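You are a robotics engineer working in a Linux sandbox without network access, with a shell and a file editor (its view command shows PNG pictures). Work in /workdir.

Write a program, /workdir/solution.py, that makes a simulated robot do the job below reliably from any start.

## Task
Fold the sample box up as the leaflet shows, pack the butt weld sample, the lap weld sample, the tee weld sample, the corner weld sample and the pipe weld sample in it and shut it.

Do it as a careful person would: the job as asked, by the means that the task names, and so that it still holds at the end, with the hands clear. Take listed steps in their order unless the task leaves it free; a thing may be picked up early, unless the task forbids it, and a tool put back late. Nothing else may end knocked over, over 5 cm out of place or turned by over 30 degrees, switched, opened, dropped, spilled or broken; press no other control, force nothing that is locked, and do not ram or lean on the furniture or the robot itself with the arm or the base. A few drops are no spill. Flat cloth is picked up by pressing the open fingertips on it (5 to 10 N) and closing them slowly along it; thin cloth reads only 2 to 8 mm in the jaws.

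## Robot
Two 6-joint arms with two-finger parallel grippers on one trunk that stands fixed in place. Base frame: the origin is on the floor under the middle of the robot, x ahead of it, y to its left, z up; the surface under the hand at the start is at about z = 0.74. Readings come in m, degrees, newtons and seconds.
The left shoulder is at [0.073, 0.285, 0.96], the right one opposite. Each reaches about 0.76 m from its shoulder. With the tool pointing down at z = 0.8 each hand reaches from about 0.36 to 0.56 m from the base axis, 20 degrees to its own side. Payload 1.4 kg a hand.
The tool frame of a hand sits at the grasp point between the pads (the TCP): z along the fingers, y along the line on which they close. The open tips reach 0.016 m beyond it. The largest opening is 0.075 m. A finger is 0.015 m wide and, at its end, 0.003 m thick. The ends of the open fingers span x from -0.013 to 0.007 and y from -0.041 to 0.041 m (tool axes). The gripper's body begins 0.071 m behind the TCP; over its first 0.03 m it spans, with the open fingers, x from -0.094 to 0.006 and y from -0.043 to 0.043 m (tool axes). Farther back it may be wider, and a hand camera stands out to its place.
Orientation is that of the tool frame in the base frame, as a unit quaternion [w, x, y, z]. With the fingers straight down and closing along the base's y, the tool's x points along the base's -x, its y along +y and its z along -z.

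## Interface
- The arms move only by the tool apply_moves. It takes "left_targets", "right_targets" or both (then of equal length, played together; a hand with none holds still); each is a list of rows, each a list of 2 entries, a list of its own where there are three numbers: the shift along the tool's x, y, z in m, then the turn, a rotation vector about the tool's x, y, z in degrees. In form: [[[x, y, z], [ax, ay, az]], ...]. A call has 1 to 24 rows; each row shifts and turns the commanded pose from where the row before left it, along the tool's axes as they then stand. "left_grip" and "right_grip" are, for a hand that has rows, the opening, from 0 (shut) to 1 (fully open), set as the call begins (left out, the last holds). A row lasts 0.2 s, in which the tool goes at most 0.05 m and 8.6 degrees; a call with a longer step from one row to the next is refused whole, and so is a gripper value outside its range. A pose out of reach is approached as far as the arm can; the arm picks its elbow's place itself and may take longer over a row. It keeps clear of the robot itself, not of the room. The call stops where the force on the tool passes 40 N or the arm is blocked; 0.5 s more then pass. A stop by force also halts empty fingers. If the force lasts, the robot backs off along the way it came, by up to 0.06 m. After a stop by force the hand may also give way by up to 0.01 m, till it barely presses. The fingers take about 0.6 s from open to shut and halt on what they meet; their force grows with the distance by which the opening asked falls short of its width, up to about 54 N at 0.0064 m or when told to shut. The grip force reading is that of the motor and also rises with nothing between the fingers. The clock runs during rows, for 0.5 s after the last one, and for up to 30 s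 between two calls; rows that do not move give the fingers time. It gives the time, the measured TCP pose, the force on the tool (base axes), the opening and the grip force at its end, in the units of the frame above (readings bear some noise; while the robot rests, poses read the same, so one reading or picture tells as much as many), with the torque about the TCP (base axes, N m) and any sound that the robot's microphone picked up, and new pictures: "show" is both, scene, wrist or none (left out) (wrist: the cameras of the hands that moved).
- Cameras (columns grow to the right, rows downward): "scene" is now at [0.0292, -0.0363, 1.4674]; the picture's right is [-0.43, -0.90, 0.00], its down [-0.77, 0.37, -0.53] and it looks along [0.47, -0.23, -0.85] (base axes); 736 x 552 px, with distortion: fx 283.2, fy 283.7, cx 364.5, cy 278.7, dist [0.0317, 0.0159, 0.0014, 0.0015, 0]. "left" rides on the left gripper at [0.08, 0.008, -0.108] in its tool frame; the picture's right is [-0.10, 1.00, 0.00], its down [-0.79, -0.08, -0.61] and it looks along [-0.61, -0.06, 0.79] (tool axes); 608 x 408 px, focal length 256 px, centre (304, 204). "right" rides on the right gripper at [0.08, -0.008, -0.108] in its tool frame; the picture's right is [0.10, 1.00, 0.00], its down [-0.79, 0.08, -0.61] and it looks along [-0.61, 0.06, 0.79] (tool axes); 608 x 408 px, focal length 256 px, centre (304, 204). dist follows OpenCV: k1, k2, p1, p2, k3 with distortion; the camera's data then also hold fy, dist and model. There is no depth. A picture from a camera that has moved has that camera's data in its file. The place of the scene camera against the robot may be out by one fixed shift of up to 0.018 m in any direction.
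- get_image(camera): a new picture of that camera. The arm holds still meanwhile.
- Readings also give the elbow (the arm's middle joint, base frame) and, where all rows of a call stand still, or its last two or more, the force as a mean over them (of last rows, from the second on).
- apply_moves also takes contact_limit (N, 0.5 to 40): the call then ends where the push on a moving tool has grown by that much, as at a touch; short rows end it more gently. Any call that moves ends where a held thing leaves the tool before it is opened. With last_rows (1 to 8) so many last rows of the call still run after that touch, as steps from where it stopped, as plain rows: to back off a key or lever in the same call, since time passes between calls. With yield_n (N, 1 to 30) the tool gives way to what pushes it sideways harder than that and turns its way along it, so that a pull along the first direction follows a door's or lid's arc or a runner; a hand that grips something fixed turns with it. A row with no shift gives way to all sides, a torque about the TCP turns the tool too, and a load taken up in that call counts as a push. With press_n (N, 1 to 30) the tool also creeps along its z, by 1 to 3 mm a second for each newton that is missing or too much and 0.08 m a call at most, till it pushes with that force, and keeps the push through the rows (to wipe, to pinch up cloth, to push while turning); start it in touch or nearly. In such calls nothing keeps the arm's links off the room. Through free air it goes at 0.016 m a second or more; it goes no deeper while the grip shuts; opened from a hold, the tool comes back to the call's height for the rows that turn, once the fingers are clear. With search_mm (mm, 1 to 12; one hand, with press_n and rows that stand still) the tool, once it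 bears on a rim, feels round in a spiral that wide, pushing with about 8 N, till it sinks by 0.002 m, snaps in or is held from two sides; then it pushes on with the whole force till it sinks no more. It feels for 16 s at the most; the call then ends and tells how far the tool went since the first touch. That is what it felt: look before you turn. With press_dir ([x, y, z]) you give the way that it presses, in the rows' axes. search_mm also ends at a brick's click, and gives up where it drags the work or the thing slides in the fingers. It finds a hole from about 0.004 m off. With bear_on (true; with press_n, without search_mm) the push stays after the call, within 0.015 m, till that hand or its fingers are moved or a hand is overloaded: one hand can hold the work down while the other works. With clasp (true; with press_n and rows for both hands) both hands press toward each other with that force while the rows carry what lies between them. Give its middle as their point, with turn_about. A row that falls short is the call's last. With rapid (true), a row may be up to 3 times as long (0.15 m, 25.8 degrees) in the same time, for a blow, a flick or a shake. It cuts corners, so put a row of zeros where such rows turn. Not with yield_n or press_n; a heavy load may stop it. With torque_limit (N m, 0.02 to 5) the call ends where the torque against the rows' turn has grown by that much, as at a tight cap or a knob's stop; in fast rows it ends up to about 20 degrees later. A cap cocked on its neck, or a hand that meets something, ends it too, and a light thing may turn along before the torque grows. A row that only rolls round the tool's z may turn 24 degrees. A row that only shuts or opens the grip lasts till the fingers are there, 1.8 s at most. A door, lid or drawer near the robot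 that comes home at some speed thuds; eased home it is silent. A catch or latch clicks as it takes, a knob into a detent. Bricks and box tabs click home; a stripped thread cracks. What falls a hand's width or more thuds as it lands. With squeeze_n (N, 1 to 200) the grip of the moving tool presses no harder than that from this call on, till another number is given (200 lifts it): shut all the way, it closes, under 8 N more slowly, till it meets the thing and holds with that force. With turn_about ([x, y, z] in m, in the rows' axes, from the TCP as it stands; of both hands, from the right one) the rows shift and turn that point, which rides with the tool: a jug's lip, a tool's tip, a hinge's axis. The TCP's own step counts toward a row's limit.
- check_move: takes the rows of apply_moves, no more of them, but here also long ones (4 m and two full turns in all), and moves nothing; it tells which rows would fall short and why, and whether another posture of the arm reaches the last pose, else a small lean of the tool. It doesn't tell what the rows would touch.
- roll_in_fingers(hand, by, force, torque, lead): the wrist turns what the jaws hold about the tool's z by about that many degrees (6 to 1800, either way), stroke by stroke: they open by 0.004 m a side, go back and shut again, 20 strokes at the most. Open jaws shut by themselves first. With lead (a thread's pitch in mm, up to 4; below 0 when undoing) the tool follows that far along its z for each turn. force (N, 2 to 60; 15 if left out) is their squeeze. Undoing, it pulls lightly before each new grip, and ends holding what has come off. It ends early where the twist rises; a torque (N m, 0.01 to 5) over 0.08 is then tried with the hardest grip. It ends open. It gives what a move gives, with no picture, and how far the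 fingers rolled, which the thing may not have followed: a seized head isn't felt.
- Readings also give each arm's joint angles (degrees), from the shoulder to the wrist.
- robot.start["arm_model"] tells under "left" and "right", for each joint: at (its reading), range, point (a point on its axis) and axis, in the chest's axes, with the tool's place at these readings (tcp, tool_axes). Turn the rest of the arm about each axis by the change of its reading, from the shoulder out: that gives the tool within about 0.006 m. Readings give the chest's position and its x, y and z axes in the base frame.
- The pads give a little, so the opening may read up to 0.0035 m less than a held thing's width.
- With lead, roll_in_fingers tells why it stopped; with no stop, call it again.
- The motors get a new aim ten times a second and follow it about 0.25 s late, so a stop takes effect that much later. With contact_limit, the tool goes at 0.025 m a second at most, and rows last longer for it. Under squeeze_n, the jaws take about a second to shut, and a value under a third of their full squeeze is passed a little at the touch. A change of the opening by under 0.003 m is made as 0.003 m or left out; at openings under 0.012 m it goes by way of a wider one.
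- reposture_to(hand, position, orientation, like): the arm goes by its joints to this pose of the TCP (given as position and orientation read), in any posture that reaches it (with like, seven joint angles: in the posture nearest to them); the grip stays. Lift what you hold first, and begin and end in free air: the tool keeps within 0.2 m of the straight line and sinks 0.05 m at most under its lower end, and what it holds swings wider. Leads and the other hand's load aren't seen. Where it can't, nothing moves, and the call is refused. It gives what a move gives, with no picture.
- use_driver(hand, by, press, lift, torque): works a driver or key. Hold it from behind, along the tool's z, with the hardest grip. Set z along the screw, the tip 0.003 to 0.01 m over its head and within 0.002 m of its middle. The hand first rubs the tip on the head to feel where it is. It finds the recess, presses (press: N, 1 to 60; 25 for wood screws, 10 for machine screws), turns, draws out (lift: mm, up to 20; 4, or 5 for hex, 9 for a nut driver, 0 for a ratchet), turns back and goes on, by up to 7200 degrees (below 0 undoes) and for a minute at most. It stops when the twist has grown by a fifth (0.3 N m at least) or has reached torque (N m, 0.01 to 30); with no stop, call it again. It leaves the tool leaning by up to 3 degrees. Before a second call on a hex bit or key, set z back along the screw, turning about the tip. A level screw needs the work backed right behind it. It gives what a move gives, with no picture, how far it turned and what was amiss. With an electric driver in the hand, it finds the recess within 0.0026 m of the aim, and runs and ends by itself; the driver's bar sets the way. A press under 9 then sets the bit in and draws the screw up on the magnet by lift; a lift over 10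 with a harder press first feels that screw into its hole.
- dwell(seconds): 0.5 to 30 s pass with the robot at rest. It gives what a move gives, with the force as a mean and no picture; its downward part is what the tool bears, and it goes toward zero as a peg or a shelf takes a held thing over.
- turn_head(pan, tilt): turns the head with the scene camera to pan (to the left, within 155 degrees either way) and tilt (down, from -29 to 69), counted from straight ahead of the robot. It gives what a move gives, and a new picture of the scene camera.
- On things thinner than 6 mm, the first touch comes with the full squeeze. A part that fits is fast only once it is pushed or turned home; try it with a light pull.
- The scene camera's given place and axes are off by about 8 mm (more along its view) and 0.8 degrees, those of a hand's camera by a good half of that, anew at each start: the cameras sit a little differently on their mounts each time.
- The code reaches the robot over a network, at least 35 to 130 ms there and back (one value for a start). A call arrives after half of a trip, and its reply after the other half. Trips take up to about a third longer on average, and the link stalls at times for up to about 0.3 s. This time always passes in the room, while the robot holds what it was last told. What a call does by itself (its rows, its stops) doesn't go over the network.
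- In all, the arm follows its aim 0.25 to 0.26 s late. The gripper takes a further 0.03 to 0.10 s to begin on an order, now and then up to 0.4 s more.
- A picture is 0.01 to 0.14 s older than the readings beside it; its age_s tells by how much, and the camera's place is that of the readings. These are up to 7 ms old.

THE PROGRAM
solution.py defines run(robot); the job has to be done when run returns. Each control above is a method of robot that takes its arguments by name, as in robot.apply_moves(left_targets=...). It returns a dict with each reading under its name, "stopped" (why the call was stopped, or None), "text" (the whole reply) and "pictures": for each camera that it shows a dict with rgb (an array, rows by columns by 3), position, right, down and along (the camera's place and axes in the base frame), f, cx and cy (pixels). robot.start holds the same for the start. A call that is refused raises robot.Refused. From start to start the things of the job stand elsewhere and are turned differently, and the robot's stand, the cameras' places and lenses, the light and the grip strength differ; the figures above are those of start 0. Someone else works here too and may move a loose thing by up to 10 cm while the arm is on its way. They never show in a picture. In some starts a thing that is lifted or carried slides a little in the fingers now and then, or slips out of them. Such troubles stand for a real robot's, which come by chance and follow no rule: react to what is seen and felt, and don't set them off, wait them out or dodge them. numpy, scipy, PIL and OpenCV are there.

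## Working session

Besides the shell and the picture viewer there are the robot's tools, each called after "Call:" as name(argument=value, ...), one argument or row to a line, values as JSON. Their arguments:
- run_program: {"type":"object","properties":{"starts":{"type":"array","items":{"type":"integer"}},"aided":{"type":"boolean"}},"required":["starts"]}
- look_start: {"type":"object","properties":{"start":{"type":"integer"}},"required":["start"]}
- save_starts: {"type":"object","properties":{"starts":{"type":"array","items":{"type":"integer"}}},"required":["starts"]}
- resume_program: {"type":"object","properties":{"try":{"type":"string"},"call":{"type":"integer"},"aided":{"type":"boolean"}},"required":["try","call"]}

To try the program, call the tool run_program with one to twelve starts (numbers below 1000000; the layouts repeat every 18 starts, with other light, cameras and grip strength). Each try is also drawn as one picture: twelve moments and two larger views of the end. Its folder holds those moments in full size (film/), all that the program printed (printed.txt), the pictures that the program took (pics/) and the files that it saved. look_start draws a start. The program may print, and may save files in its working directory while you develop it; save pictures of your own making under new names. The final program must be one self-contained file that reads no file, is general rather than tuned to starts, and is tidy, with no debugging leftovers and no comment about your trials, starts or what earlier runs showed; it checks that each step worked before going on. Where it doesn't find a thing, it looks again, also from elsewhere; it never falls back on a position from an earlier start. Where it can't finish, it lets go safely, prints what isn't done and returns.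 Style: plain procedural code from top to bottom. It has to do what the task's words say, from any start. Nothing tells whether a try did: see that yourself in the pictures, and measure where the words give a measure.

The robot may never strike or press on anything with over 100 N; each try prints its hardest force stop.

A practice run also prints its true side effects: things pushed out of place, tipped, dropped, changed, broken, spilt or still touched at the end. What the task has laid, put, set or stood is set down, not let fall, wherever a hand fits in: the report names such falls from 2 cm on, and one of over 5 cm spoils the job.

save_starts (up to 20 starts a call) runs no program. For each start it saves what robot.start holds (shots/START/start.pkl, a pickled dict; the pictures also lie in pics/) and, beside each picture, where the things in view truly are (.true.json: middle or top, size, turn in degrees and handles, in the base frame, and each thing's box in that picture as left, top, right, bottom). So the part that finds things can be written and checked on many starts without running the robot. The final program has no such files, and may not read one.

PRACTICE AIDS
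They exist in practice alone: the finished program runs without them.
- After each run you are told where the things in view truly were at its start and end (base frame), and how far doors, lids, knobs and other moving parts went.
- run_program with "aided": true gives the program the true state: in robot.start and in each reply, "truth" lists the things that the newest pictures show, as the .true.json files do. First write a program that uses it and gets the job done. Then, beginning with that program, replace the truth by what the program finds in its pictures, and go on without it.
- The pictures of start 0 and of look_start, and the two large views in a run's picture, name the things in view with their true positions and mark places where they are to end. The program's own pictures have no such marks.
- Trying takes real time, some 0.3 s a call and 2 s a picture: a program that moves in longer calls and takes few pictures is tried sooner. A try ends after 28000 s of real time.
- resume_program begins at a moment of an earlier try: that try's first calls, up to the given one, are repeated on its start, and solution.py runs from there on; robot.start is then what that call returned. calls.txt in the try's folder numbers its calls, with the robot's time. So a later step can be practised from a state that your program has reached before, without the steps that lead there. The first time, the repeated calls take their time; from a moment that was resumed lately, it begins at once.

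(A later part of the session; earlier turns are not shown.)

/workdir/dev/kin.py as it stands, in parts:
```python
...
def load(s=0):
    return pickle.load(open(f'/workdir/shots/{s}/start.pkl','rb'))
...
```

```bash
cd /workdir/dev; cat aid.py; echo ------; cat f1.py; echo ------; cat calib.py; echo ------; cat tape.py; echo -----; cat build.sh; echo -----; cat e7.py; echo ----; cat t.py
```

```text
def things():
    return {t["name"].replace("sample box ", ""): t for t in S["last"].get("truth", [])}


def true_frame():
    T = things()
    t = T["sample box"]
    yaw = t["yaw"] - 180
    if "lid" in T and abs(T.get("back wall", {}).get("now", 9)) < 3:
        d = np.array(T["lid"]["centre"]) - t["centre"]
        yaw = (yaw + ((np.degrees(np.arctan2(d[1], d[0])) + 90 - yaw + 180) % 360 - 180) * 0.7)
    return np.array([t["centre"][0], t["centre"][1], 0.74]), rot(UP, yaw)


def state(tag, hands=HANDS):
    r = S["last"]
    T = things()
    out = f"[{tag}] #{S['robot'].n} t={r['time_s']}" + (f" STOP={r['stopped']}" if r['stopped'] else "")
    if "sample box" in T:
        b = T["sample box"]
        out += f" box={np.round(1000 * S['frame'][1].T @ (b['centre'] - S['frame'][0]))} yaw={b['yaw']:.0f} tilt={b['tilt']} |"
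    out += " ".join(f" {''.join(w[0] for w in n.split()) if n!='lid' else 'lid'}={t['now']:.0f}" for n, t in sorted(T.items()) if "now" in t and abs(t['now']) > 0.7 and 'case' not in n)
    for line in r["text"].split("\n"):
        if not line.startswith(("time_s", "left_", "right_", "chest", "head", "left joints allow", "right joints allow", "stops so far")):
            out += " || " + line
    o, B = S["frame"]
    for h in hands:
        p, R = true_pose(h)
        cp, cR, _ = S["aim"][h]
        tip = B.T @ (p + R @ TIP - o)
        ctip = B.T @ (cp + cR @ TIP - o)
        out += f"\n      {h[0]} tip={np.round(tip * 1000, 1)} aim={np.round(ctip * 1000)} rot={np.round(B.T @ np.degrees(Rot.from_matrix(R @ cR.T).as_rotvec()), 1)} F={np.round(B.T @ r[h + '_wrist_force'], 1)} w={r[h + '_width']} m={margin(h, cp, cR):.0f}"
    print(out)




def at(tip, z, x, force=(0, 0, 0), point=TIP):
    o, B = S["frame"]
    R = B @ axes(z, x)
    F = B @ np.asarray(force, float)
    return o + B @ np.asarray(tip, float) - R @ point, R, np.r_[F, np.cross(R @ point, F)]


------

def look(names):
    S['last']=r=S['robot'].get_image(camera='scene')
    T=things()
    return [T.get(n,{}).get('now') for n in names]

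def jaw(hinge,out,X,d,phi,w,F=0,z=0.0026,Fo=0):
    out=np.array(out,float)
    Z=out*sd(phi)-UP*cd(phi)
    R=axes(Z,X); sgn=-np.sign(R[:,1]@out)
    p,R,W=at(np.array(hinge)-out*d+UP*z,Z,X,[0,0,-F],np.array([-0.002,sgn*(w/2+0.001),0.016]))
    f=np.array([0,0,-Fo])
    return p,R,W+np.r_[f,np.cross(R@np.array([-0.002,-sgn*w/2,0.016]),f)]

def fold1(hand,name,hinge,out,X,L,d,sq,F,top,per,th0=0,hold=0):
    P=lambda *a,**k: jaw(hinge,out,X,d,*a,**k)
    G=lambda pose,**k: go(**{hand:pose},**k)
    G(P(-4,0.075,z=0.06),grips={hand:1})
    G([P(-4,0.075,z=0.008),P(-4,0.075,3,Fo=2),P(-4,0.075,F,Fo=2)],step=0.02)
    w0=d+L*cd(th0)-0.001
    play({hand:between(S['aim'][hand],P(-4,w0,F,Fo=1),3)},grips={hand:0},squeeze_n=sq,rest=3)
    a0=np.degrees(np.arctan2(L*sd(th0),d+L*cd(th0)))
    def Q(th,F):
        phi=np.degrees(np.arctan2(L*sd(th),d+L*cd(th)))-a0-4; w=np.hypot(L*sd(th),d+L*cd(th))-0.001
        return P(phi,w,F)
    play({hand:[Q(t,F) for t in np.arange(th0+per,top+1,per)]},rest=0,show='both'); state(top,[])
    if hold: S['robot'].dwell(seconds=hold); print('held',look([name]))
    G(Q(top,3),grips={hand:1},rest=1)
    p,R,_=S['aim'][hand]
    G([(p+UP*0.03+S['frame'][1]@out*0.01,R),P(-3,0.075,0,z=0.12)],show='both'); state('away',[])
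    S['frame']=true_frame()
    return things().get(name,{}).get('now',0)

------


CARD = 0.0026
# Marks on the flat blank, in mm: u runs across it, v from the lid to the front wall. Each is mirrored in u.
FLAT_MARKS = [
    ("crease", [(91.4, -66), (91.4, 66)]), ("crease", [(87, -137), (87, -255)]),
    ("crease", [(0, 74), (86, 74)]), ("crease", [(0, -74), (86, -74)]), ("crease", [(0, -127.1), (84, -127.1)]),
    ("crease", [(0, -265.1), (80, -265.1)]), ("crease", [(98, 70.6), (140, 70.6)]), ("crease", [(98, -70.6), (140, -70.6)]),
    ("slit", [(93, 75), (93, 124)]), ("slit", [(93, -75), (93, -124)]), ("slot", [(35, 66.4), (66, 66.4)]),
    ("edge", [(144.8, 68), (144.8, -68)]), ("edge", [(131.3, -186), (131.3, -242.5), (89, -259)]),
    ("edge", [(82, -269), (70, -309.3), (0, -309.3)]), ("edge", [(131, -129.4), (97, -129.4)]),
    ("edge", [(90, -135.5), (104, -142), (118, -158)]), ("edge", [(97, 129.4), (131, 129.4)]),
    ("edge", [(0, 183), (30, 183)]), ("edge", [(36, 185.2), (65, 185.2)])]


def frame_of(place):
    """Origin and axes of the box's frame from its x, y and yaw."""
    return np.array([place[0], place[1], TABLE]), rot(UP, place[2])


def flat_marks(step=0.006):
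    points, normals, kinds = [], [], []
    for kind, line in FLAT_MARKS:
        line = np.array(line) / 1000
        for a, b in zip(line, line[1:]):
            n, along = max(1, round(np.linalg.norm(b - a) / step)), unit(b - a)
            for s in (np.arange(n) + 0.5) / n:
                for mirror in ([1, 1, 1], [-1, 1, 1]):
                    points.append(np.r_[a + (b - a) * s, CARD] * mirror)
                    normals.append(np.array([-along[1], along[0], 0]) * mirror)
                    kinds.append(kind)
    return np.array(points), np.array(normals), np.array(kinds)


def prepare(picture):
    """The picture's log brightness, and a mask of what is neither card nor wood."""
    if "log" not in picture:
        rgb = picture["rgb"].astype(np.float32)
        warmth = cv2.GaussianBlur((rgb[..., 0] - rgb[..., 2]) / (rgb.sum(2) + 1), (0, 0), 1)
        cold = (warmth < 0.5 * np.percentile(warmth, 70)).astype(np.uint8)
        picture["log"] = np.log(rgb.mean(2) + 8)
        picture["hidden"] = cv2.dilate(cv2.morphologyEx(cold, cv2.MORPH_OPEN, np.ones((9, 9))), np.ones((5, 5)))
    return picture


def match_flat(cam, place, reach):
    """Seek each mark across its line, up to reach (mm) away. Gives points, pixels, pixel normals and weights."""
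    origin, B = frame_of(place)
    points, normals, kinds = flat_marks()
    P, N = origin + points @ B.T, normals @ B.T
    T = np.cross(UP, N)
    across = np.arange(-2 * round(1.3 * reach + 8), 2 * round(1.3 * reach + 8) + 1) / 2
    grid = P[:, None, None] + N[:, None, None] * across[:, None, None] / 1000 + T[:, None, None] * np.linspace(-0.003, 0.003, 5)[:, None]
    rows_cols = project(cam, grid).T[::-1].reshape(2, *grid.shape[:3])
    profile = map_coordinates(cam["log"], rows_cols, order=1, mode="nearest").mean(2)
    hidden = map_coordinates(cam["hidden"], rows_cols, order=0, cval=1).max(2).astype(float)
    hidden = gaussian_filter1d(hidden, 4, axis=1) > 0.05

    def valley(sigma):
        return gaussian_filter1d(profile, 2 * sigma, axis=1, order=2) * 4 * sigma ** 2

    faint = valley(3.5 if reach > 4 else 2.2)
    faces_camera = ((cam["position"] - P) * N).sum(1) > 0.02
    drop = -gaussian_filter1d(profile, 1.5, axis=1, order=1) * 50 * faces_camera[:, None]
    response = np.select([(kinds == k)[:, None] for k in ("crease", "slit", "slot")],
                         [np.tanh(faint / 0.025), 2 * np.tanh(valley(1) / 0.1), 2 * np.tanh(valley(2) / 0.12)], 1.5 * np.tanh(drop / 2))
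    response[hidden] = 0
    best = (response * np.exp(-0.5 * (across / reach) ** 2) * (abs(across) < 1.3 * reach)).argmax(1).clip(1, len(across) - 2)
    before, peak, after = (response[np.arange(len(best)), best + k] for k in (-1, 0, 1))
    shift = across[best] + 0.5 * np.clip(0.5 * (before - after) / np.minimum(before - 2 * peak + after, -1e-6), -2, 2)
    good = (peak > 0.25) & ~hidden[:, len(across) // 2]
    found = P[good] + N[good] * shift[good, None] / 1000
    pixels = project(cam, found)
    tangent = project(cam, found + 0.002 * T[good]) - pixels
    return points[good], pixels, tangent[:, ::-1] * [1, -1] / np.linalg.norm(tangent, axis=1)[:, None], peak[good]


def misses(cam, place, match):
    origin, B = frame_of(place)
    return ((project(cam, origin + match[0] @ B.T) - match[1]) * match[2]).sum(1)


def softened(cam, place, match, scale):
    miss = misses(cam, place, match) / scale
    return np.sqrt(match[3]) * np.sign(miss) * np.sqrt(np.log1p(miss ** 2))


def nudged(cam, x):
    """The camera shifted by x[:3] (m) and turned by x[3:] (deg) about a point 0.15 m ahead of it."""
    R, ahead = cv2.Rodrigues(np.radians(x[3:]))[0], 0.15 * np.asarray(cam["along"])
    return dict(cam, position=cam["position"] + x[:3] + ahead - R @ ahead, **{k: R @ cam[k] for k in ("right", "down", "along")})


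def align_flat(cam, place, spread, reaches, start=np.zeros(6)):
    """Move the camera till the blank's marks fit its picture. Gives the fit's strength, its share of good marks and the match."""
    x, spread = start, np.repeat(spread, 3)
    for reach in reaches:
        match = match_flat(nudged(cam, x), place, reach)
        x = least_squares(lambda y: np.r_[softened(nudged(cam, y), place, match, max(1, reach / 4)), y / spread],
                          x, x_scale=spread, ftol=1e-4).x
    close = abs(misses(nudged(cam, x), place, match)) < 1
    return match[3][close].sum(), close.sum() / max(len(close), 1), match


def fingertip_pixels(hand, replies):
    """Where the tips show, from the median of pictures taken at one opening."""
    light = np.median([np.exp(r["pictures"][hand]["log"]) for r in replies], axis=0).astype(np.float32)
    cam = camera_on(hand, replies[0]["pictures"][hand], np.zeros(3), np.eye(3), np.zeros(21))
    width = np.mean([r[hand + "_width"] for r in replies])
    tips = np.array([[0.005, side * (width / 2 + 0.0015), 0.016] for side in (-1, 1)])
    pixels = []
    for x, y in project(cam, tips).round().astype(int):
        patch = cv2.resize(light[y - 20:y + 30, x - 20:x + 20], None, fx=4, fy=4, interpolation=cv2.INTER_CUBIC)
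        patch = cv2.GaussianBlur(patch, (0, 0), 2)
        labels = cv2.connectedComponents((patch < (np.median(patch[:20]) + np.percentile(patch[-30:], 15)) / 2).astype(np.uint8))[1]
        finger = labels == np.bincount(labels[-1][labels[-1] > 0], minlength=2).argmax()
        top = np.argmax(finger.sum(1) >= 8)
        pixels.append([x - 20.4 + np.nonzero(finger[top + 4:top + 16])[1].mean() / 4, y - 20.5 + top / 4])
    return tips, np.array(pixels)


def fit_arm(hand, views, tips, place, free):
    """Fit the arm's errors, and the blank's place as far as free allows, to the matched views."""
    spread = np.r_[ARM_SPREAD, free]

    def residuals(x):
        errors, moved = x[:21], place + x[21:]
        parts = [0.25 * softened(hand_camera(hand, r, errors), moved, match, 1) for r, match in views]
        cam = camera_on(hand, views[0][0]["pictures"][hand], np.zeros(3), np.eye(3), errors)
        parts += [(project(cam, points) - pixels).ravel() / 0.5 for points, pixels in tips]
        return np.concatenate(parts + [x / spread])

    x = least_squares(residuals, np.r_[S["errors"][hand], 0, 0, 0], x_scale=spread, ftol=1e-5).x
    S["errors"][hand] = x[:21]
    return place + x[21:]
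------


import pickle, copy, os


class Tape:
    """Practice only: records replies, and replays them so that a resumed try has its variables."""
    def __init__(self, robot, resume):
        self.robot, self.Refused, self.n, self.old = robot, robot.Refused, 0, []
        self.start = robot.start
        if resume:
            import sys, io
            self.out, sys.stdout = sys.stdout, io.StringIO()
            self.start, old = pickle.load(open(f"/workdir/runs/{resume[0]}/tape.pkl", "rb"))
            self.old = old[:resume[1]]
        self.calls = []

    def __getattr__(self, name):
        def call(**k):
            self.n += 1
            if self.n <= len(self.old):
                was, r = self.old[self.n - 1]
                assert was == name, (self.n, was, name)
                if self.n == len(self.old):
                    import sys
                    sys.stdout = self.out
                    print("=========== resumed at", self.n)
            else:
                try:
                    r = getattr(self.robot, name)(**k)
                except self.Refused as e:
                    r = str(e)
            self.calls.append((name, r))
            if isinstance(r, str):
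                raise self.Refused(r)
            return r
        return call


job = run


def run(robot):
    tape = Tape(robot, RESUME)
    try:
        job(tape)
    finally:
        if "DRY" not in os.environ:
            pickle.dump((tape.start, tape.calls), open("tape.pkl", "wb"))
            pickle.dump(S.get("log"), open("log.pkl", "wb"))
-----
#!/bin/bash
# usage: [R="('020_start9', 14)"] ./build.sh parts...
cd /workdir/dev
cat base.py motion.py "$@" > ../solution.py
echo -e "\n\nRESUME = ${R:-None}" >> ../solution.py
cat tape.py >> ../solution.py
-----
def run(robot):
    begin(robot)
    S['frame']=true_frame()
    robot.turn_head(pan=0,tilt=65)
    PL=(np.array([0.25,0.42,0.95]),DOWN); PR=(np.array([0.25,-0.42,0.95]),DOWN)
    go(left=PL,right=PR,show='scene')
    D=[0,0,-1]
    L=[([0,0.13,0.10],D,[-1,0,0]),([0.0,0.0,0.10],D,[-1,0,0]),([-0.03,-0.08,0.10],[0,-.3,-1],[-1,0,0]),([0.11,0.0,0.05],D,[0,1,0]),([0.11,0.0,0.05],[0.6,0,-1],[0,1,0]),
       ([-0.065,0.0,0.05],D,[0,1,0]),([-0.08,0.0,0.05],[-0.5,-0.4,-1],[0,1,0]),([0.0,0.05,0.05],[0,-0.6,-1],[0,1,0]),([0.0,0.05,0.05],[0,-0.6,-1],[-1,0,0]),([0.05,0.1,0.05],D,[-1,-0.6,0]),([0.05,0.0,0.05],[0.6,0,-1],[-1,0,0]),([0,0.13,0.10],D,[-1,0,0])]
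    for a in L: go(left=at(*a),show='wrist',rest=4)
    go(left=PL)
    L=[([0,-0.25,0.10],D,[-1,0,0]),([0.0,-0.15,0.10],D,[-1,0,0]),([-0.02,-0.05,0.10],[0,.3,-1],[-1,0,0]),([0.08,-0.2,0.05],D,[0,-1,0]),([0.1,-0.2,0.05],[0.6,0,-1],[0,-1,0]),
       ([-0.06,-0.2,0.05],D,[0,-1,0]),([-0.06,-0.2,0.05],[-0.3,0.4,-1],[0,-1,0]),([0.0,-0.1,0.05],[0,0.6,-1],[0,-1,0]),([0.0,-0.05,0.05],[0,0.6,-1],[-1,0,0]),([0.02,-0.22,0.05],D,[-1,0.2,0]),([0.05,-0.2,0.05],[0.6,0,-1],[-1,0,0]),([0,-0.25,0.10],D,[-1,0,0])]
    for a in L: go(right=at(*a),show='wrist',rest=4)
    go(right=PR,show='scene')
----
import sys,time,pickle
from tp import *
exec(open('calib.py').read())
import rect
for run in ('024_start9','024_start15'):
    o,B=rect.frame_of(run); place=np.array([o[0],o[1],np.degrees(np.arctan2(B[1,0],B[0,0]))])
    S['errors']={h:np.zeros(21) for h in HANDS}
    for hand in HANDS:
        t0=time.time()
        views=[]
        for i,k,c,r in shots(run,(hand,)):
            prepare(c); cam=hand_camera(hand,r)
            if not views:
                res=[align_flat(cam,place,[0.02,4],(22,14,9,6,4,2.5,2.5),np.array([a,b,0,0,0,0])) for a,b in ((0,0),(.015,.015),(-.015,.015),(.015,-.015),(-.015,-.015))]
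                print([ (int(a),round(b,2)) for a,b,_ in res])
                st,sh,m=max(res,key=lambda t:t[0])
            else: st,sh,m=align_flat(cam,place,[0.008,2],(10,6,4,2.5,2.5))
            print(int(st),round(sh,2),end='; ')
            views.append((r,m)); fit_arm(hand,views,[],place,[1e-5,1e-5,1e-3])
        tips=[fingertip_pixels(hand,[v[0] for v in views])]
        for rep in range(2):
            fit_arm(hand,views,tips,place,[1e-5,1e-5,1e-3])
            views=[(r,match_flat(hand_camera(hand,r),place,2.5)) for r,_ in views]
        e=S['errors'][hand]
        print('\n',run,hand,round(time.time()-t0),'dq',np.round(e[:6],1),'sag',np.round(e[6:12],2),'t',np.round(e[12:18]*1000,1),np.round(e[18:],2))
        print('  miss',[round(float(np.median(abs(misses(hand_camera(hand,r),place,m)))),2) for r,m in views])
    pickle.dump(S['errors'],open(f'err_{run}.pkl','wb'))
```

```bash
cd /workdir; cat dev/e6.py; cat dev/dry.py; cat dev/model.py; cat dev/tp.py; ls start0 start0/pics; ls runs | tail -5; cat shots/9/pics/000_scene.true.json | head -c 5000
```

```text
def run(robot):
    begin(robot)
    S['frame']=true_frame()
    robot.turn_head(pan=0,tilt=65)
    go(left=at([0.0,0.0,0.15],[0,0,-1],[-1,0,0]), right=at([0.0,-0.45,0.2],[0,0,-1],[-1,0,0]),grips={'left':1},show='scene')
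    A=('left','left side',[0.0914,0,0],[1,0,0],[0,1,0],0.0535)
    a=fold1(*A,0.015,8,17,30,10)
    a=fold1(*A,0.015,8,17,70,10,a)
    ZL=[0,-sd(20),-cd(20)]; ZR=[0,sd(40),-cd(40)]
    go(left=at([0.13,0.05,0.08],ZL,[0,1,0]),right=at([0.0,-0.055,0.05],ZR,[-1,0,0]),grips={'left':0,'right':0})
    go(right=[at([0.0,-0.055,0.004],ZR,[-1,0,0]),at([0.0,-0.055,0.002],ZR,[-1,0,0],[0,0,-15])],step=0.015,show='both'); state('hold',['right'])
    def P(th,r=0.04,F=0):
        n=np.array([sd(th),0,-cd(th)])
        ZL=[-sd(20)*max(0,1-th/90),-sd(20),-cd(20)]
        return at(np.array([0.0914+r*cd(th),0.05,0.0013+r*sd(th)])+0.004*n,ZL,[0,1,0],-F*n)
    for top,F in ((90,1.5),(110,1.5)):
        a=things()['left side']['now']
        go(left=[P(a-10,0.075),P(a-10,0.045)],step=0.02)
        go(left=[P(t,F=F if t==top else 1) for t in np.linspace(a,top,8)],show='both',rest=4); state(top,['left'])
        go(left=[P(t) for t in np.linspace(top,top/2-15,5)]+[P(top/2-15,0.08)],show='both'); state('away',[])
    S['frame']=true_frame()
    go(right=[at([0.0,-0.055,0.03],ZR,[-1,0,0]),at([0.0,-0.2,0.03],ZR,[-1,0,0]),at([0.0,-0.2,0.004],ZR,[-1,0,0])])
    go(right=at([0.0,-0.2,0.002],ZR,[-1,0,0],[0,0,-15]))
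    for top,F in ((120,2.5),(135,3),(150,3),(165,3),(178,8)):
        a=things()['left side']['now']
        go(left=[P(a-10,0.075),P(a-10,0.04)],step=0.02)
        go(left=[P(t,F=F if t==top else 2.5) for t in np.linspace(a+10,top,8)],show='both',rest=4); state(top,['left'])
        if top==178: robot.dwell(seconds=30); robot.dwell(seconds=30); print('held',look(['left side']))
        go(left=[P(t) for t in np.linspace(top,top/2-5,5)]+[P(top/2-5,0.08)],show='both'); state('away',[])
    S['frame']=true_frame()
    for k in range(5):
        go(left=[P(55,0.075),P(55,0.04)],step=0.02)
        go(left=[P(t,F=3) for t in np.linspace(70,115,5)],show='both',rest=4); state(k,[])
        go(left=[P(t) for t in np.linspace(115,55,5)]+[P(55,0.08)],show='both'); state('away',[])
    S['frame']=true_frame()
    go(left=at([0.1,0.02,0.1],[0,0,-1],[0,1,0]),right=at([0.0,-0.25,0.1],ZR,[-1,0,0]),grips={'left':0.8})
    def P(th,r=0.012,M=0):
        Z=[-cd(th),0,-sd(th)]
        p,R,W=at(np.array([0.0914,0.0,0.0013])-r*np.array(Z),Z,[0,1,0])
        return p,R,W+np.r_[0,0,0,S['frame'][1]@[0,-M,0]]
    for top,hold in ((120,5),(135,5),(135,20),(145,20)):
        go(left=[P(90,0.08),P(90)],step=0.03,grips={'left':0.8})
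        go(left=P(90),grips={'left':0},squeeze_n=40,rest=4)
        go(left=[P(t,M=(t-90)/100) for t in np.linspace(95,top,5)],show='both'); state(top,['left'])
        robot.dwell(seconds=hold); print('held',look(['left side']))
        go(left=[P(t) for t in np.linspace(top,90,4)])
        go(left=P(90),grips={'left':0.8},rest=1)
        go(left=P(90,0.08),show='both'); state('away',[])
        S['frame']=true_frame()
import sys,pickle,json,importlib.util,numpy as np
import model,os; os.environ["DRY"]="1"
spec=importlib.util.spec_from_file_location('sol','/workdir/solution.py'); m=importlib.util.module_from_spec(spec); spec.loader.exec_module(m)
s=int(sys.argv[1])
W={'left':0.075,'right':0.075}
class R:
    Refused=ValueError
    start=pickle.load(open(f'/workdir/shots/{s}/start.pkl','rb'))
    start['truth']=json.load(open(f'/workdir/shots/{s}/pics/000_scene.true.json'))['things']
    n=0
    def __getattr__(self,n):
        def f(**k):
            self.n+=1
            for h in W:
                if h+'_grip' in k: W[h]=0.075*k[h+'_grip']
                p,Rm=m.S['cmd'][h]; x,y,z,w=m.Rot.from_matrix(Rm).as_quat()
                self.start[h+'_position']=list(p); self.start[h+'_orientation']=[w,x,y,z]
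            if all(m.margin(h,*m.S['cmd'][h])>-50 for h in W):
                c={h:model.hand_cloud(h,*m.S['cmd'][h],W[h]) for h in W}
                g,kk=model.gap(c['left'],c['right']); b=[model.body_gap(c[h]) for h in W]
                if g<0.02 or min(b)<0.018: print('call',self.n,'arm gap',round(g,3),kk,'body',np.round(b,3))
            return self.start
        return f
m.state=lambda *a,**k: None
m.run(R())
from base import *
def arm_points(hand,p,R):
    q=joints_for(hand,p,R)
    a,sh,el,pi_,yaw,roll=np.radians(q)
    b=np.array([0.06,0.3 if hand=='left' else -0.3,0.96]); e=np.array([np.cos(a),np.sin(a),0])
    s=b+0.02*e; E=s+0.264*(np.sin(sh)*e+np.cos(sh)*UP)
    W=p-0.1663*R[:,2]-0.044*R[:,0]
    pit=pi_+sh+el-np.pi/2
    d=np.cos(pit)*e-np.sin(pit)*UP; n=np.sin(pit)*e+np.cos(pit)*UP
    return s,E,W-0.074*d,W,d,n

from scipy.spatial.distance import cdist
def _finger(sign,w):
    pts=[]
    for z,x0,t in [(0.016,-0.009,0.003),(0.006,-0.019,0.005),(-0.004,-0.029,0.0075),(-0.014,-0.039,0.010),(-0.024,-0.048,0.013),(-0.034,-0.058,0.016),(-0.044,-0.07,0.02),(-0.055,-0.092,0.026),(-0.071,-0.092,0.026)]:
        for x in np.linspace(x0,0.005,max(2,int((0.005-x0)/0.01)+1)):
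            for y in (0,t): pts.append([x,sign*(w/2+y),z,0])
    return pts
def hand_cloud(hand,p,R,w=0.075):
    pts=_finger(1,w)+_finger(-1,w)
    for z in (-0.075,-0.095):
        for x in np.linspace(-0.094,0.006,9):
            for y in np.linspace(-0.047,0.047,9): pts.append([x,y,z,0])
    for z in np.arange(-0.11,-0.2,-0.02): pts.append([-0.044,0,z,0.03])
    s=0.008 if hand=='left' else -0.008
    pts.append([0.08,s,-0.108,0.022])
    for x in np.arange(-0.01,0.07,0.012): pts.append([x,s*(x+0.044)/0.124,-0.108,0.006])
    pts=np.array(pts); pts[:,:3]=p+pts[:,:3]@R.T
    sh,E,P,W,d,n=arm_points(hand,p,R)
    ex=[np.r_[W+n*t,r] for t,r in ((0.0,0.032),(0.03,0.036),(0.055,0.042))]+[np.r_[P,0.04],np.r_[(P+W)/2+0.03*n,0.035]]
    ex+=[np.r_[P+(E-P)*t,0.04] for t in np.linspace(0.1,1,8)]
    return np.vstack([pts,ex])
def gap(a,b):
    D=cdist(a[:,:3],b[:,:3])-a[:,3:]-b[:,3]
    return D.min(),np.unravel_index(D.argmin(),D.shape)
def body_gap(c):
    dx=c[:,0]-0.15; dz=c[:,2]-0.86
    return (np.where((dx>0)&(dz>0),np.hypot(dx,dz),np.maximum(dx,dz))-c[:,3]).min()
import pickle,json,glob,sys
from base import *
def tape(run):
    return pickle.load(open(f'/workdir/runs/{run}/tape.pkl','rb'))
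def shots(run,names=('left','right')):
    st,calls=tape(run); out=[]
    for i,(n,r) in enumerate(calls):
        if isinstance(r,dict):
            for k,c in (r.get('pictures') or {}).items():
                if k in names: out.append((i+1,k,c,r))
    return out
def sheet(ims,cols,path,scale=1):
    ims=[cv2.resize(i,None,fx=scale,fy=scale,interpolation=cv2.INTER_AREA if scale<1 else cv2.INTER_CUBIC) if scale!=1 else i for i in ims]
    h=max(i.shape[0] for i in ims); w=max(i.shape[1] for i in ims)
    rows=(len(ims)+cols-1)//cols
    W=np.zeros((rows*h,cols*w,3),np.uint8)
    for k,i in enumerate(ims): W[k//cols*h:k//cols*h+i.shape[0],k%cols*w:k%cols*w+i.shape[1]]=i
    cv2.imwrite(path,W)
def bgr(c): return np.ascontiguousarray(c['rgb'][:,:,::-1])
def label(im,t): cv2.putText(im,str(t),(4,18),0,0.6,(0,0,255),2); return im
if __name__=='__main__':
    run=sys.argv[1]; sel=sys.argv[2:]
    sh=shots(run,('left','right','scene'))
    ims=[label(bgr(c),f'{i}{k[0]}') for i,k,c,r in sh if f'{i}{k[0]}' in sel]
    if not ims: print(' '.join(f'{i}{k[0]}' for i,k,c,r in sh))
    else: sheet(ims,2 if len(ims)<=4 else 3,'/workdir/v/a.png',1 if len(ims)<=4 else 0.75)
start0:
pics

start0/pics:
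000_left.json
000_left.png
000_right.json
000_right.png
000_scene.json
000_scene.png
021_start9
022_start9
023_start9
024_start15
024_start9
{"time_s": 0.0, "things": [{"name": "sample box", "centre": [0.332, 0.153, 0.741], "size": [0.183, 0.148, 0.003], "yaw": 178.0, "tilt": 0, "foot_top_z": [0.74, 0.743], "box": [231, 278, 298, 361]}, {"name": "butt weld sample", "centre": [0.486, -0.196, 0.754], "size": [0.028, 0.05, 0.016], "yaw": 4.0, "tilt": 14, "foot_top_z": [0.74, 0.768], "box": [373, 224, 394, 242]}, {"name": "sample box inside", "top": [0.331, 0.151, 0.743], "size": [0.156, 0.111], "yaw": 178.0}, {"name": "lap weld sample", "centre": [0.457, -0.309, 0.758], "size": [0.036, 0.048, 0.016], "yaw": 74.0, "tilt": 0, "foot_top_z": [0.75, 0.766], "box": [420, 224, 435, 240]}, {"name": "tee weld sample", "centre": [0.312, -0.214, 0.752], "size": [0.05, 0.036, 0.024], "yaw": -38.0, "tilt": 0, "foot_top_z": [0.74, 0.764], "box": [400, 276, 420, 300]}, {"name": "corner weld sample", "centre": [0.583, -0.265, 0.762], "size": [0.05, 0.028, 0.024], "yaw": -3.0, "tilt": 0, "foot_top_z": [0.75, 0.774], "box": [390, 190, 405, 209]}, {"name": "pipe weld sample", "centre": [0.293, -0.288, 0.752], "size": [0.034, 0.034, 0.024], "yaw": 67.0, "tilt": 0, "foot_top_z": [0.74, 0.764], "box": [434, 278, 450, 295]}, {"name": "sample box lid flap", "centre": [0.319, -0.134, 0.741], "handles": [[0.318, -0.149, 0.741]], "moves": "turns", "axis": [-1.0, 0.04, 0.0], "pivot": [0.32, -0.112, 0.741], "now": 0.0, "shut_open": [90.0, 0.0], "box": [364, 267, 395, 326]}, {"name": "sample box right back ear", "centre": [0.209, 0.058, 0.741], "handles": [[0.213, 0.035, 0.741]], "moves": "turns", "axis": [-1.0, 0.04, 0.0], "pivot": [0.21, 0.087, 0.741], "now": 0.0, "shut_open": [90.0, 0.0], "box": [298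, 343, 326, 366]}, {"name": "sample box back wall", "centre": [0.327, 0.052, 0.741], "moves": "turns", "axis": [-1.0, 0.04, 0.0], "pivot": [0.328, 0.079, 0.741], "now": -0.0, "shut_open": [90.0, 0.0], "box": [290, 274, 322, 347]}, {"name": "sample box right lid wing", "centre": [0.216, -0.042, 0.741], "handles": [[0.198, -0.054, 0.741]], "moves": "turns", "axis": [0.04, 1.0, 0.0], "pivot": [0.236, -0.04, 0.741], "now": 0.0, "shut_open": [90.0, 0.0], "box": [324, 328, 376, 354]}, {"name": "sample box right side", "centre": [0.214, 0.158, 0.741], "moves": "turns", "axis": [0.04, 1.0, 0.0], "pivot": [0.24, 0.157, 0.741], "now": -0.0, "shut_open": [90.0, 0.0], "box": [234, 347, 299, 384]}, {"name": "sample box lid", "centre": [0.323, -0.043, 0.741], "moves": "turns", "axis": [-1.0, 0.04, 0.0], "pivot": [0.326, 0.026, 0.741], "now": 0.0, "shut_open": [90.0, 0.0], "box": [311, 265, 379, 340]}, {"name": "sample box left back ear", "centre": [0.445, 0.048, 0.741], "handles": [[0.434, 0.025, 0.741]], "moves": "turns", "axis": [-1.0, 0.04, 0.0], "pivot": [0.447, 0.077, 0.741], "now": 0.0, "shut_open": [90.0, 0.0], "box": [287, 259, 312, 277]}, {"name": "sample box left lid wing", "centre": [0.43, -0.051, 0.741], "handles": [[0.446, -0.065, 0.741]], "moves": "turns", "axis": [-0.04, -1.0, 0.0], "pivot": [0.41, -0.047, 0.741], "now": 0.0, "shut_open": [90.0, 0.0], "box": [313, 253, 361, 275]}, {"name": "sample box right front ear", "centre": [0.218, 0.258, 0.741], "handles": [[0.223, 0.28, 0.741]], "moves": "turns", "axis": [1.0, -0.04, 0.0], "pivot": [0.216, 0.228, 0.741], "now": -0.0, "shut_open": [90.0, 0.0], "box": [205, 362, 234, 389]}]}
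```

View /workdir/start0/pics/000_scene.png

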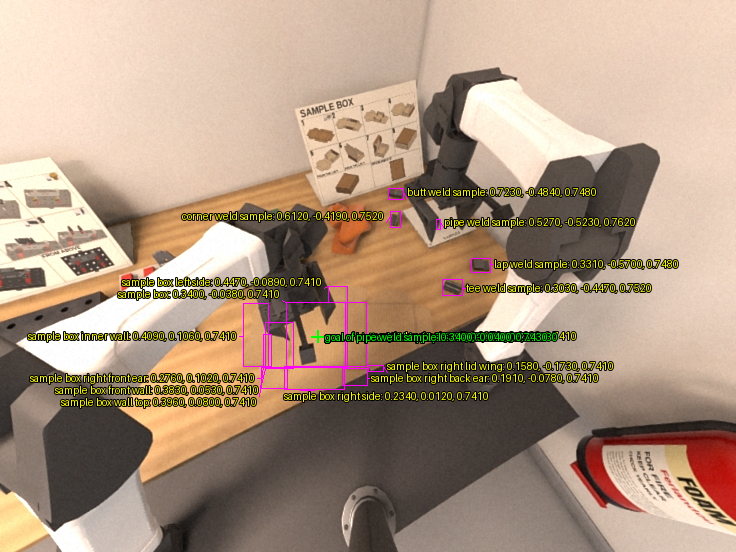

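```bash
cd /workdir; ls -lt v | head -50; ls runs; cd dev; python3 tp.py 024_start9
```

```text
total 14068
-rw-r--r-- 1 agent agent  819922 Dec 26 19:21 a.png
-rw-r--r-- 1 agent agent 2191507 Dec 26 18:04 b.png
-rw-r--r-- 1 agent agent 3379386 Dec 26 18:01 m2.png
-rw-r--r-- 1 agent agent 3392083 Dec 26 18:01 m1.png
-rw-r--r-- 1 agent agent 3529900 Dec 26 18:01 m0.png
-rw-r--r-- 1 agent agent 1075014 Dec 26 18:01 c.png
002_start0
003_start13
004_start5
005_start10
006_start1
007_start2
008_start1
009_start1
010_start0
010_start10
011_start1
012_start7
013_start7
014_start7
015_start7
016_start7
017_start9
018_start9
019_start9
020_start9
021_start9
022_start9
023_start9
024_start15
024_start9
1s 2s 3l 4l 5l 6l 7l 8l 9l 10l 11l 12l 13l 14l 16r 17r 18r 19r 20r 21r 22r 23r 24r 25r 26r 27r 28s
```

View /workdir/v/b.png

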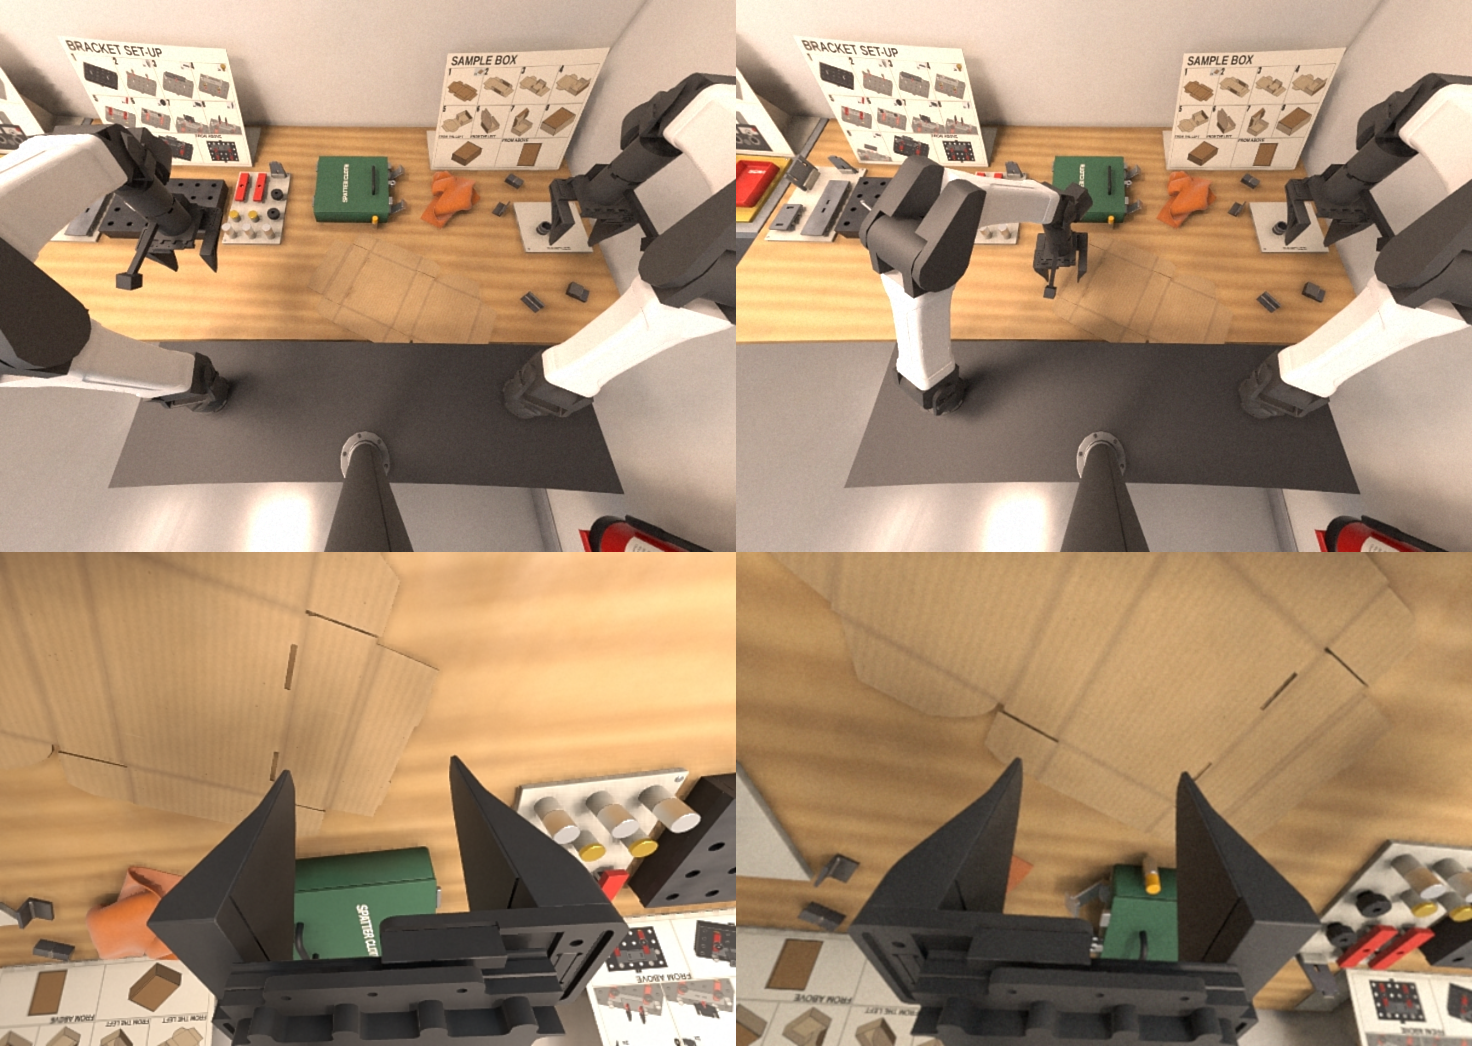

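```bash
cd /workdir/dev; python3 tp.py 024_start9 2s 3l 16r 17r; ls ../runs/024_start9 ../runs/024_start9/film
```

```text
../runs/024_start9:
calls.txt
film
film.png
log.pkl
pics
printed.txt
solution.py
tape.pkl

../runs/024_start9/film:
00_0s.png
01_1s.png
02_11s.png
03_18s.png
04_25s.png
05_32s.png
06_43s.png
07_51s.png
08_58s.png
09_64s.png
10_75s.png
11_75s.png
```

View /workdir/v/a.png

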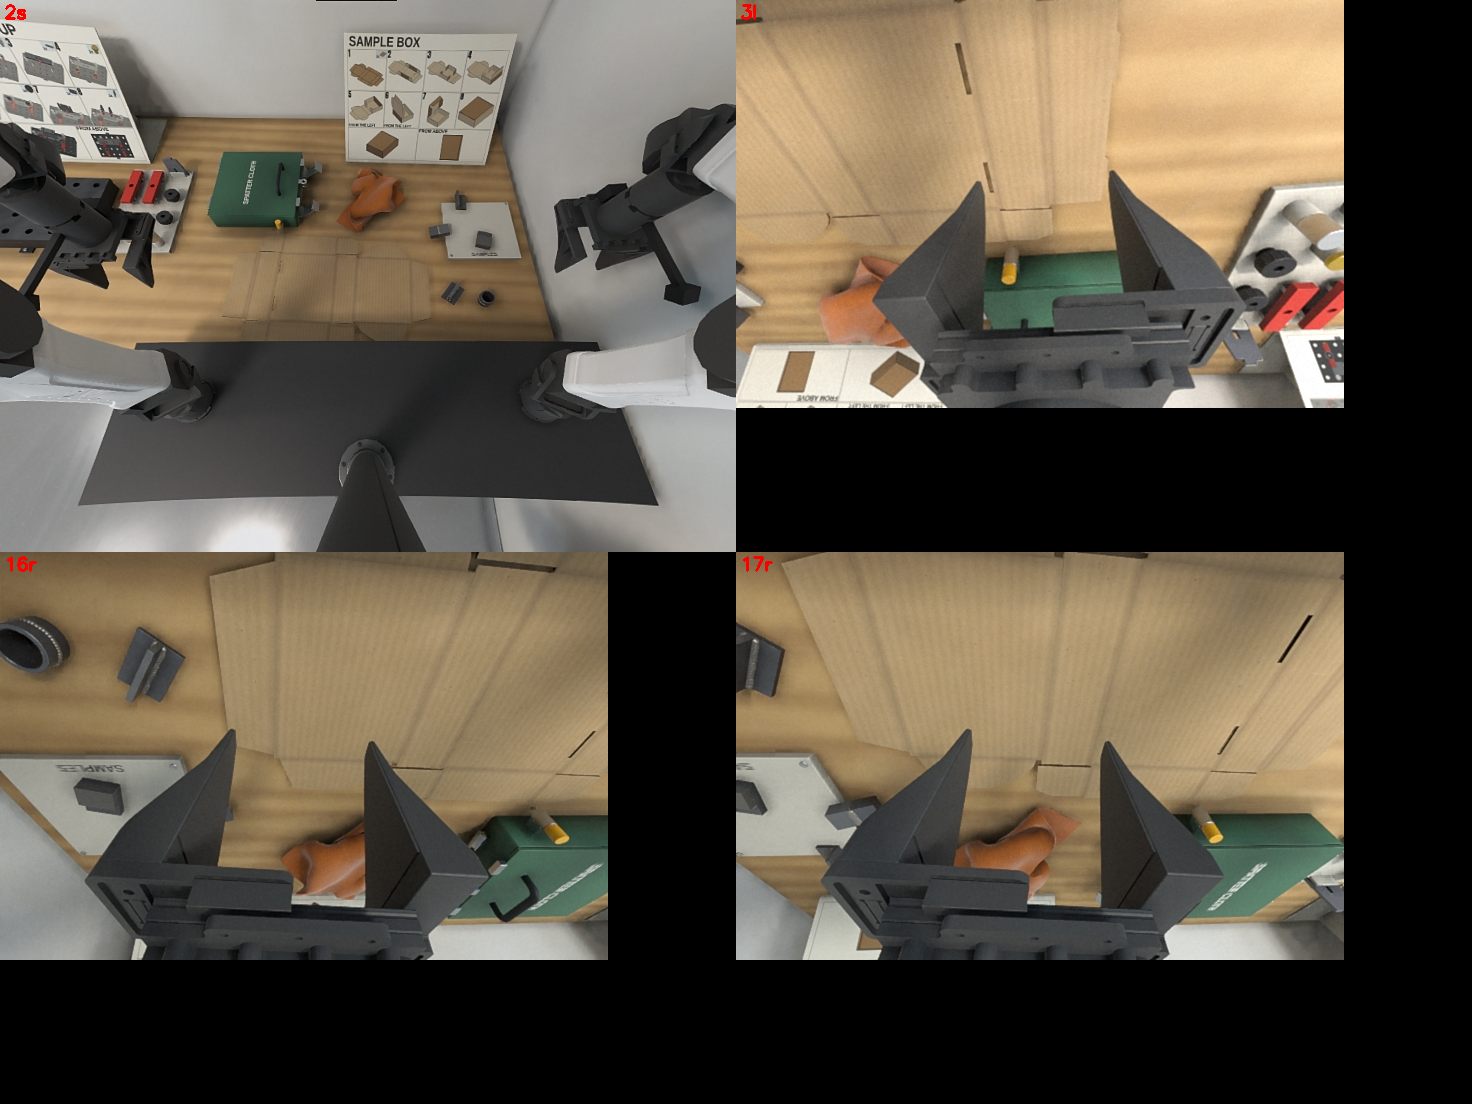

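```bash
cd /workdir; python3 - <<'E'
import json,glob,numpy as np
import matplotlib
E
python3 - <<'E'
import json,glob,numpy as np
for s in range(18):
    T={}
    for f in glob.glob(f'/workdir/shots/{s}/pics/*.true.json'):
        for t in json.load(open(f))['things']: T[t['name']]=t
    b=T.get('sample box',{})
    print(s,b.get('centre',[0,0])[:2],round((b.get('yaw',0))%360-180),' '.join(f"{n[:3]}({t['centre'][0]:.2f},{t['centre'][1]:.2f},{(t['foot_top_z'][0]-.74)*1000:.0f},t{t['tilt']})" for n,t in sorted(T.items()) if 'weld' in n and 'centre' in t and not n.startswith('goal')))
E
```

```text
0 [0.34, -0.038] -25 but(0.72,-0.48,0,t0) cor(0.61,-0.42,0,t0) lap(0.33,-0.57,0,t0) pip(0.53,-0.52,10,t0) tee(0.30,-0.45,0,t0)
1 [0.29, 0.193] -10 but(0.60,-0.32,0,t16) cor(0.27,-0.31,0,t0) lap(0.34,-0.25,0,t0) pip(0.48,-0.15,0,t0) tee(0.57,-0.23,10,t0)
2 [0.318, 0.052] -11 but(0.43,-0.42,0,t12) cor(0.44,-0.55,0,t17) lap(0.66,-0.43,0,t11) pip(0.39,-0.35,0,t0) tee(0.75,-0.47,0,t0)
3 [0.342, 0.131] -2 but(0.52,-0.15,0,t0) cor(0.60,-0.38,0,t15) lap(0.40,-0.38,0,t16) pip(0.44,-0.12,3,t0) tee(0.64,-0.30,0,t0)
4 [0.278, 0.084] -15 but(0.45,-0.24,0,t0) cor(0.34,-0.35,0,t0) lap(0.62,-0.31,0,t0) pip(0.60,-0.49,-2,t21) tee(0.29,-0.43,0,t0)
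5 [0.352, 0.164] -1 but(0.64,-0.23,0,t0) cor(0.39,-0.38,0,t15) lap(0.55,-0.16,0,t0) pip(0.68,-0.31,0,t0) tee(0.33,-0.23,0,t0)
6 [0.333, 0.149] -20 but(0.41,-0.19,0,t12) cor(0.63,-0.18,0,t0) lap(0.41,-0.36,10,t0) pip(0.66,-0.33,0,t0) tee(0.52,-0.23,10,t0)
7 [0.303, 0.183] 12 but(0.34,-0.37,0,t0) cor(0.47,-0.18,0,t0) lap(0.51,-0.35,10,t0) pip(0.69,-0.21,0,t0) tee(0.55,-0.15,0,t0)
8 [0.301, 0.113] 28 but(0.45,-0.38,10,t0) cor(0.64,-0.24,0,t0) lap(0.66,-0.41,0,t0) pip(0.54,-0.44,10,t0) tee(0.45,-0.25,0,t0)
9 [0.332, 0.153] -2 but(0.49,-0.20,0,t14) cor(0.58,-0.27,10,t0) lap(0.46,-0.31,10,t0) pip(0.29,-0.29,0,t0) tee(0.31,-0.21,0,t0)
10 [0.32, -0.027] -7 but(0.62,-0.31,0,t0) cor(0.56,-0.42,10,t0) lap(0.49,-0.29,0,t0) pip(0.44,-0.49,-2,t21) tee(0.46,-0.43,10,t0)
11 [0.315, 0.141] -7 but(0.41,-0.18,0,t0) cor(0.65,-0.23,0,t0) lap(0.28,-0.18,0,t5) pip(0.66,-0.32,0,t0) tee(0.33,-0.30,0,t0)
12 [0.331, 0.124] -1 but(0.46,-0.15,0,t0) cor(0.34,-0.20,0,t4) lap(0.62,-0.25,0,t0) pip(0.49,-0.41,-1,t26) tee(0.53,-0.31,10,t0)
13 [0.356, 0.071] 10 but(0.47,-0.17,3,t0) cor(0.51,-0.43,10,t0) lap(0.32,-0.25,0,t4) pip(0.61,-0.31,0,t0) tee(0.39,-0.35,0,t14)
14 [0.357, 0.145] 15 but(0.29,-0.29,0,t0) cor(0.36,-0.19,0,t4) lap(0.29,-0.19,0,t0) pip(0.53,-0.29,10,t0) tee(0.67,-0.29,0,t0)
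15 [0.307, 0.11] 4 but(0.31,-0.40,0,t0) cor(0.48,-0.18,0,t0) lap(0.49,-0.37,10,t0) pip(0.36,-0.23,0,t0) tee(0.60,-0.19,0,t0)
16 [0.29, 0.104] 2 but(0.50,-0.14,0,t0) cor(0.39,-0.31,0,t14) lap(0.27,-0.22,0,t4) pip(0.35,-0.18,3,t0) tee(0.56,-0.36,10,t0)
17 [0.338, 0.202] -13 but(0.45,-0.41,0,t18) cor(0.33,-0.21,0,t0) lap(0.46,-0.20,0,t16) pip(0.63,-0.20,0,t0) tee(0.73,-0.30,0,t0)Traceback (most recent call last):
  File "<stdin>", line 2, in <module>
ModuleNotFoundError: No module named 'matplotlib'
```

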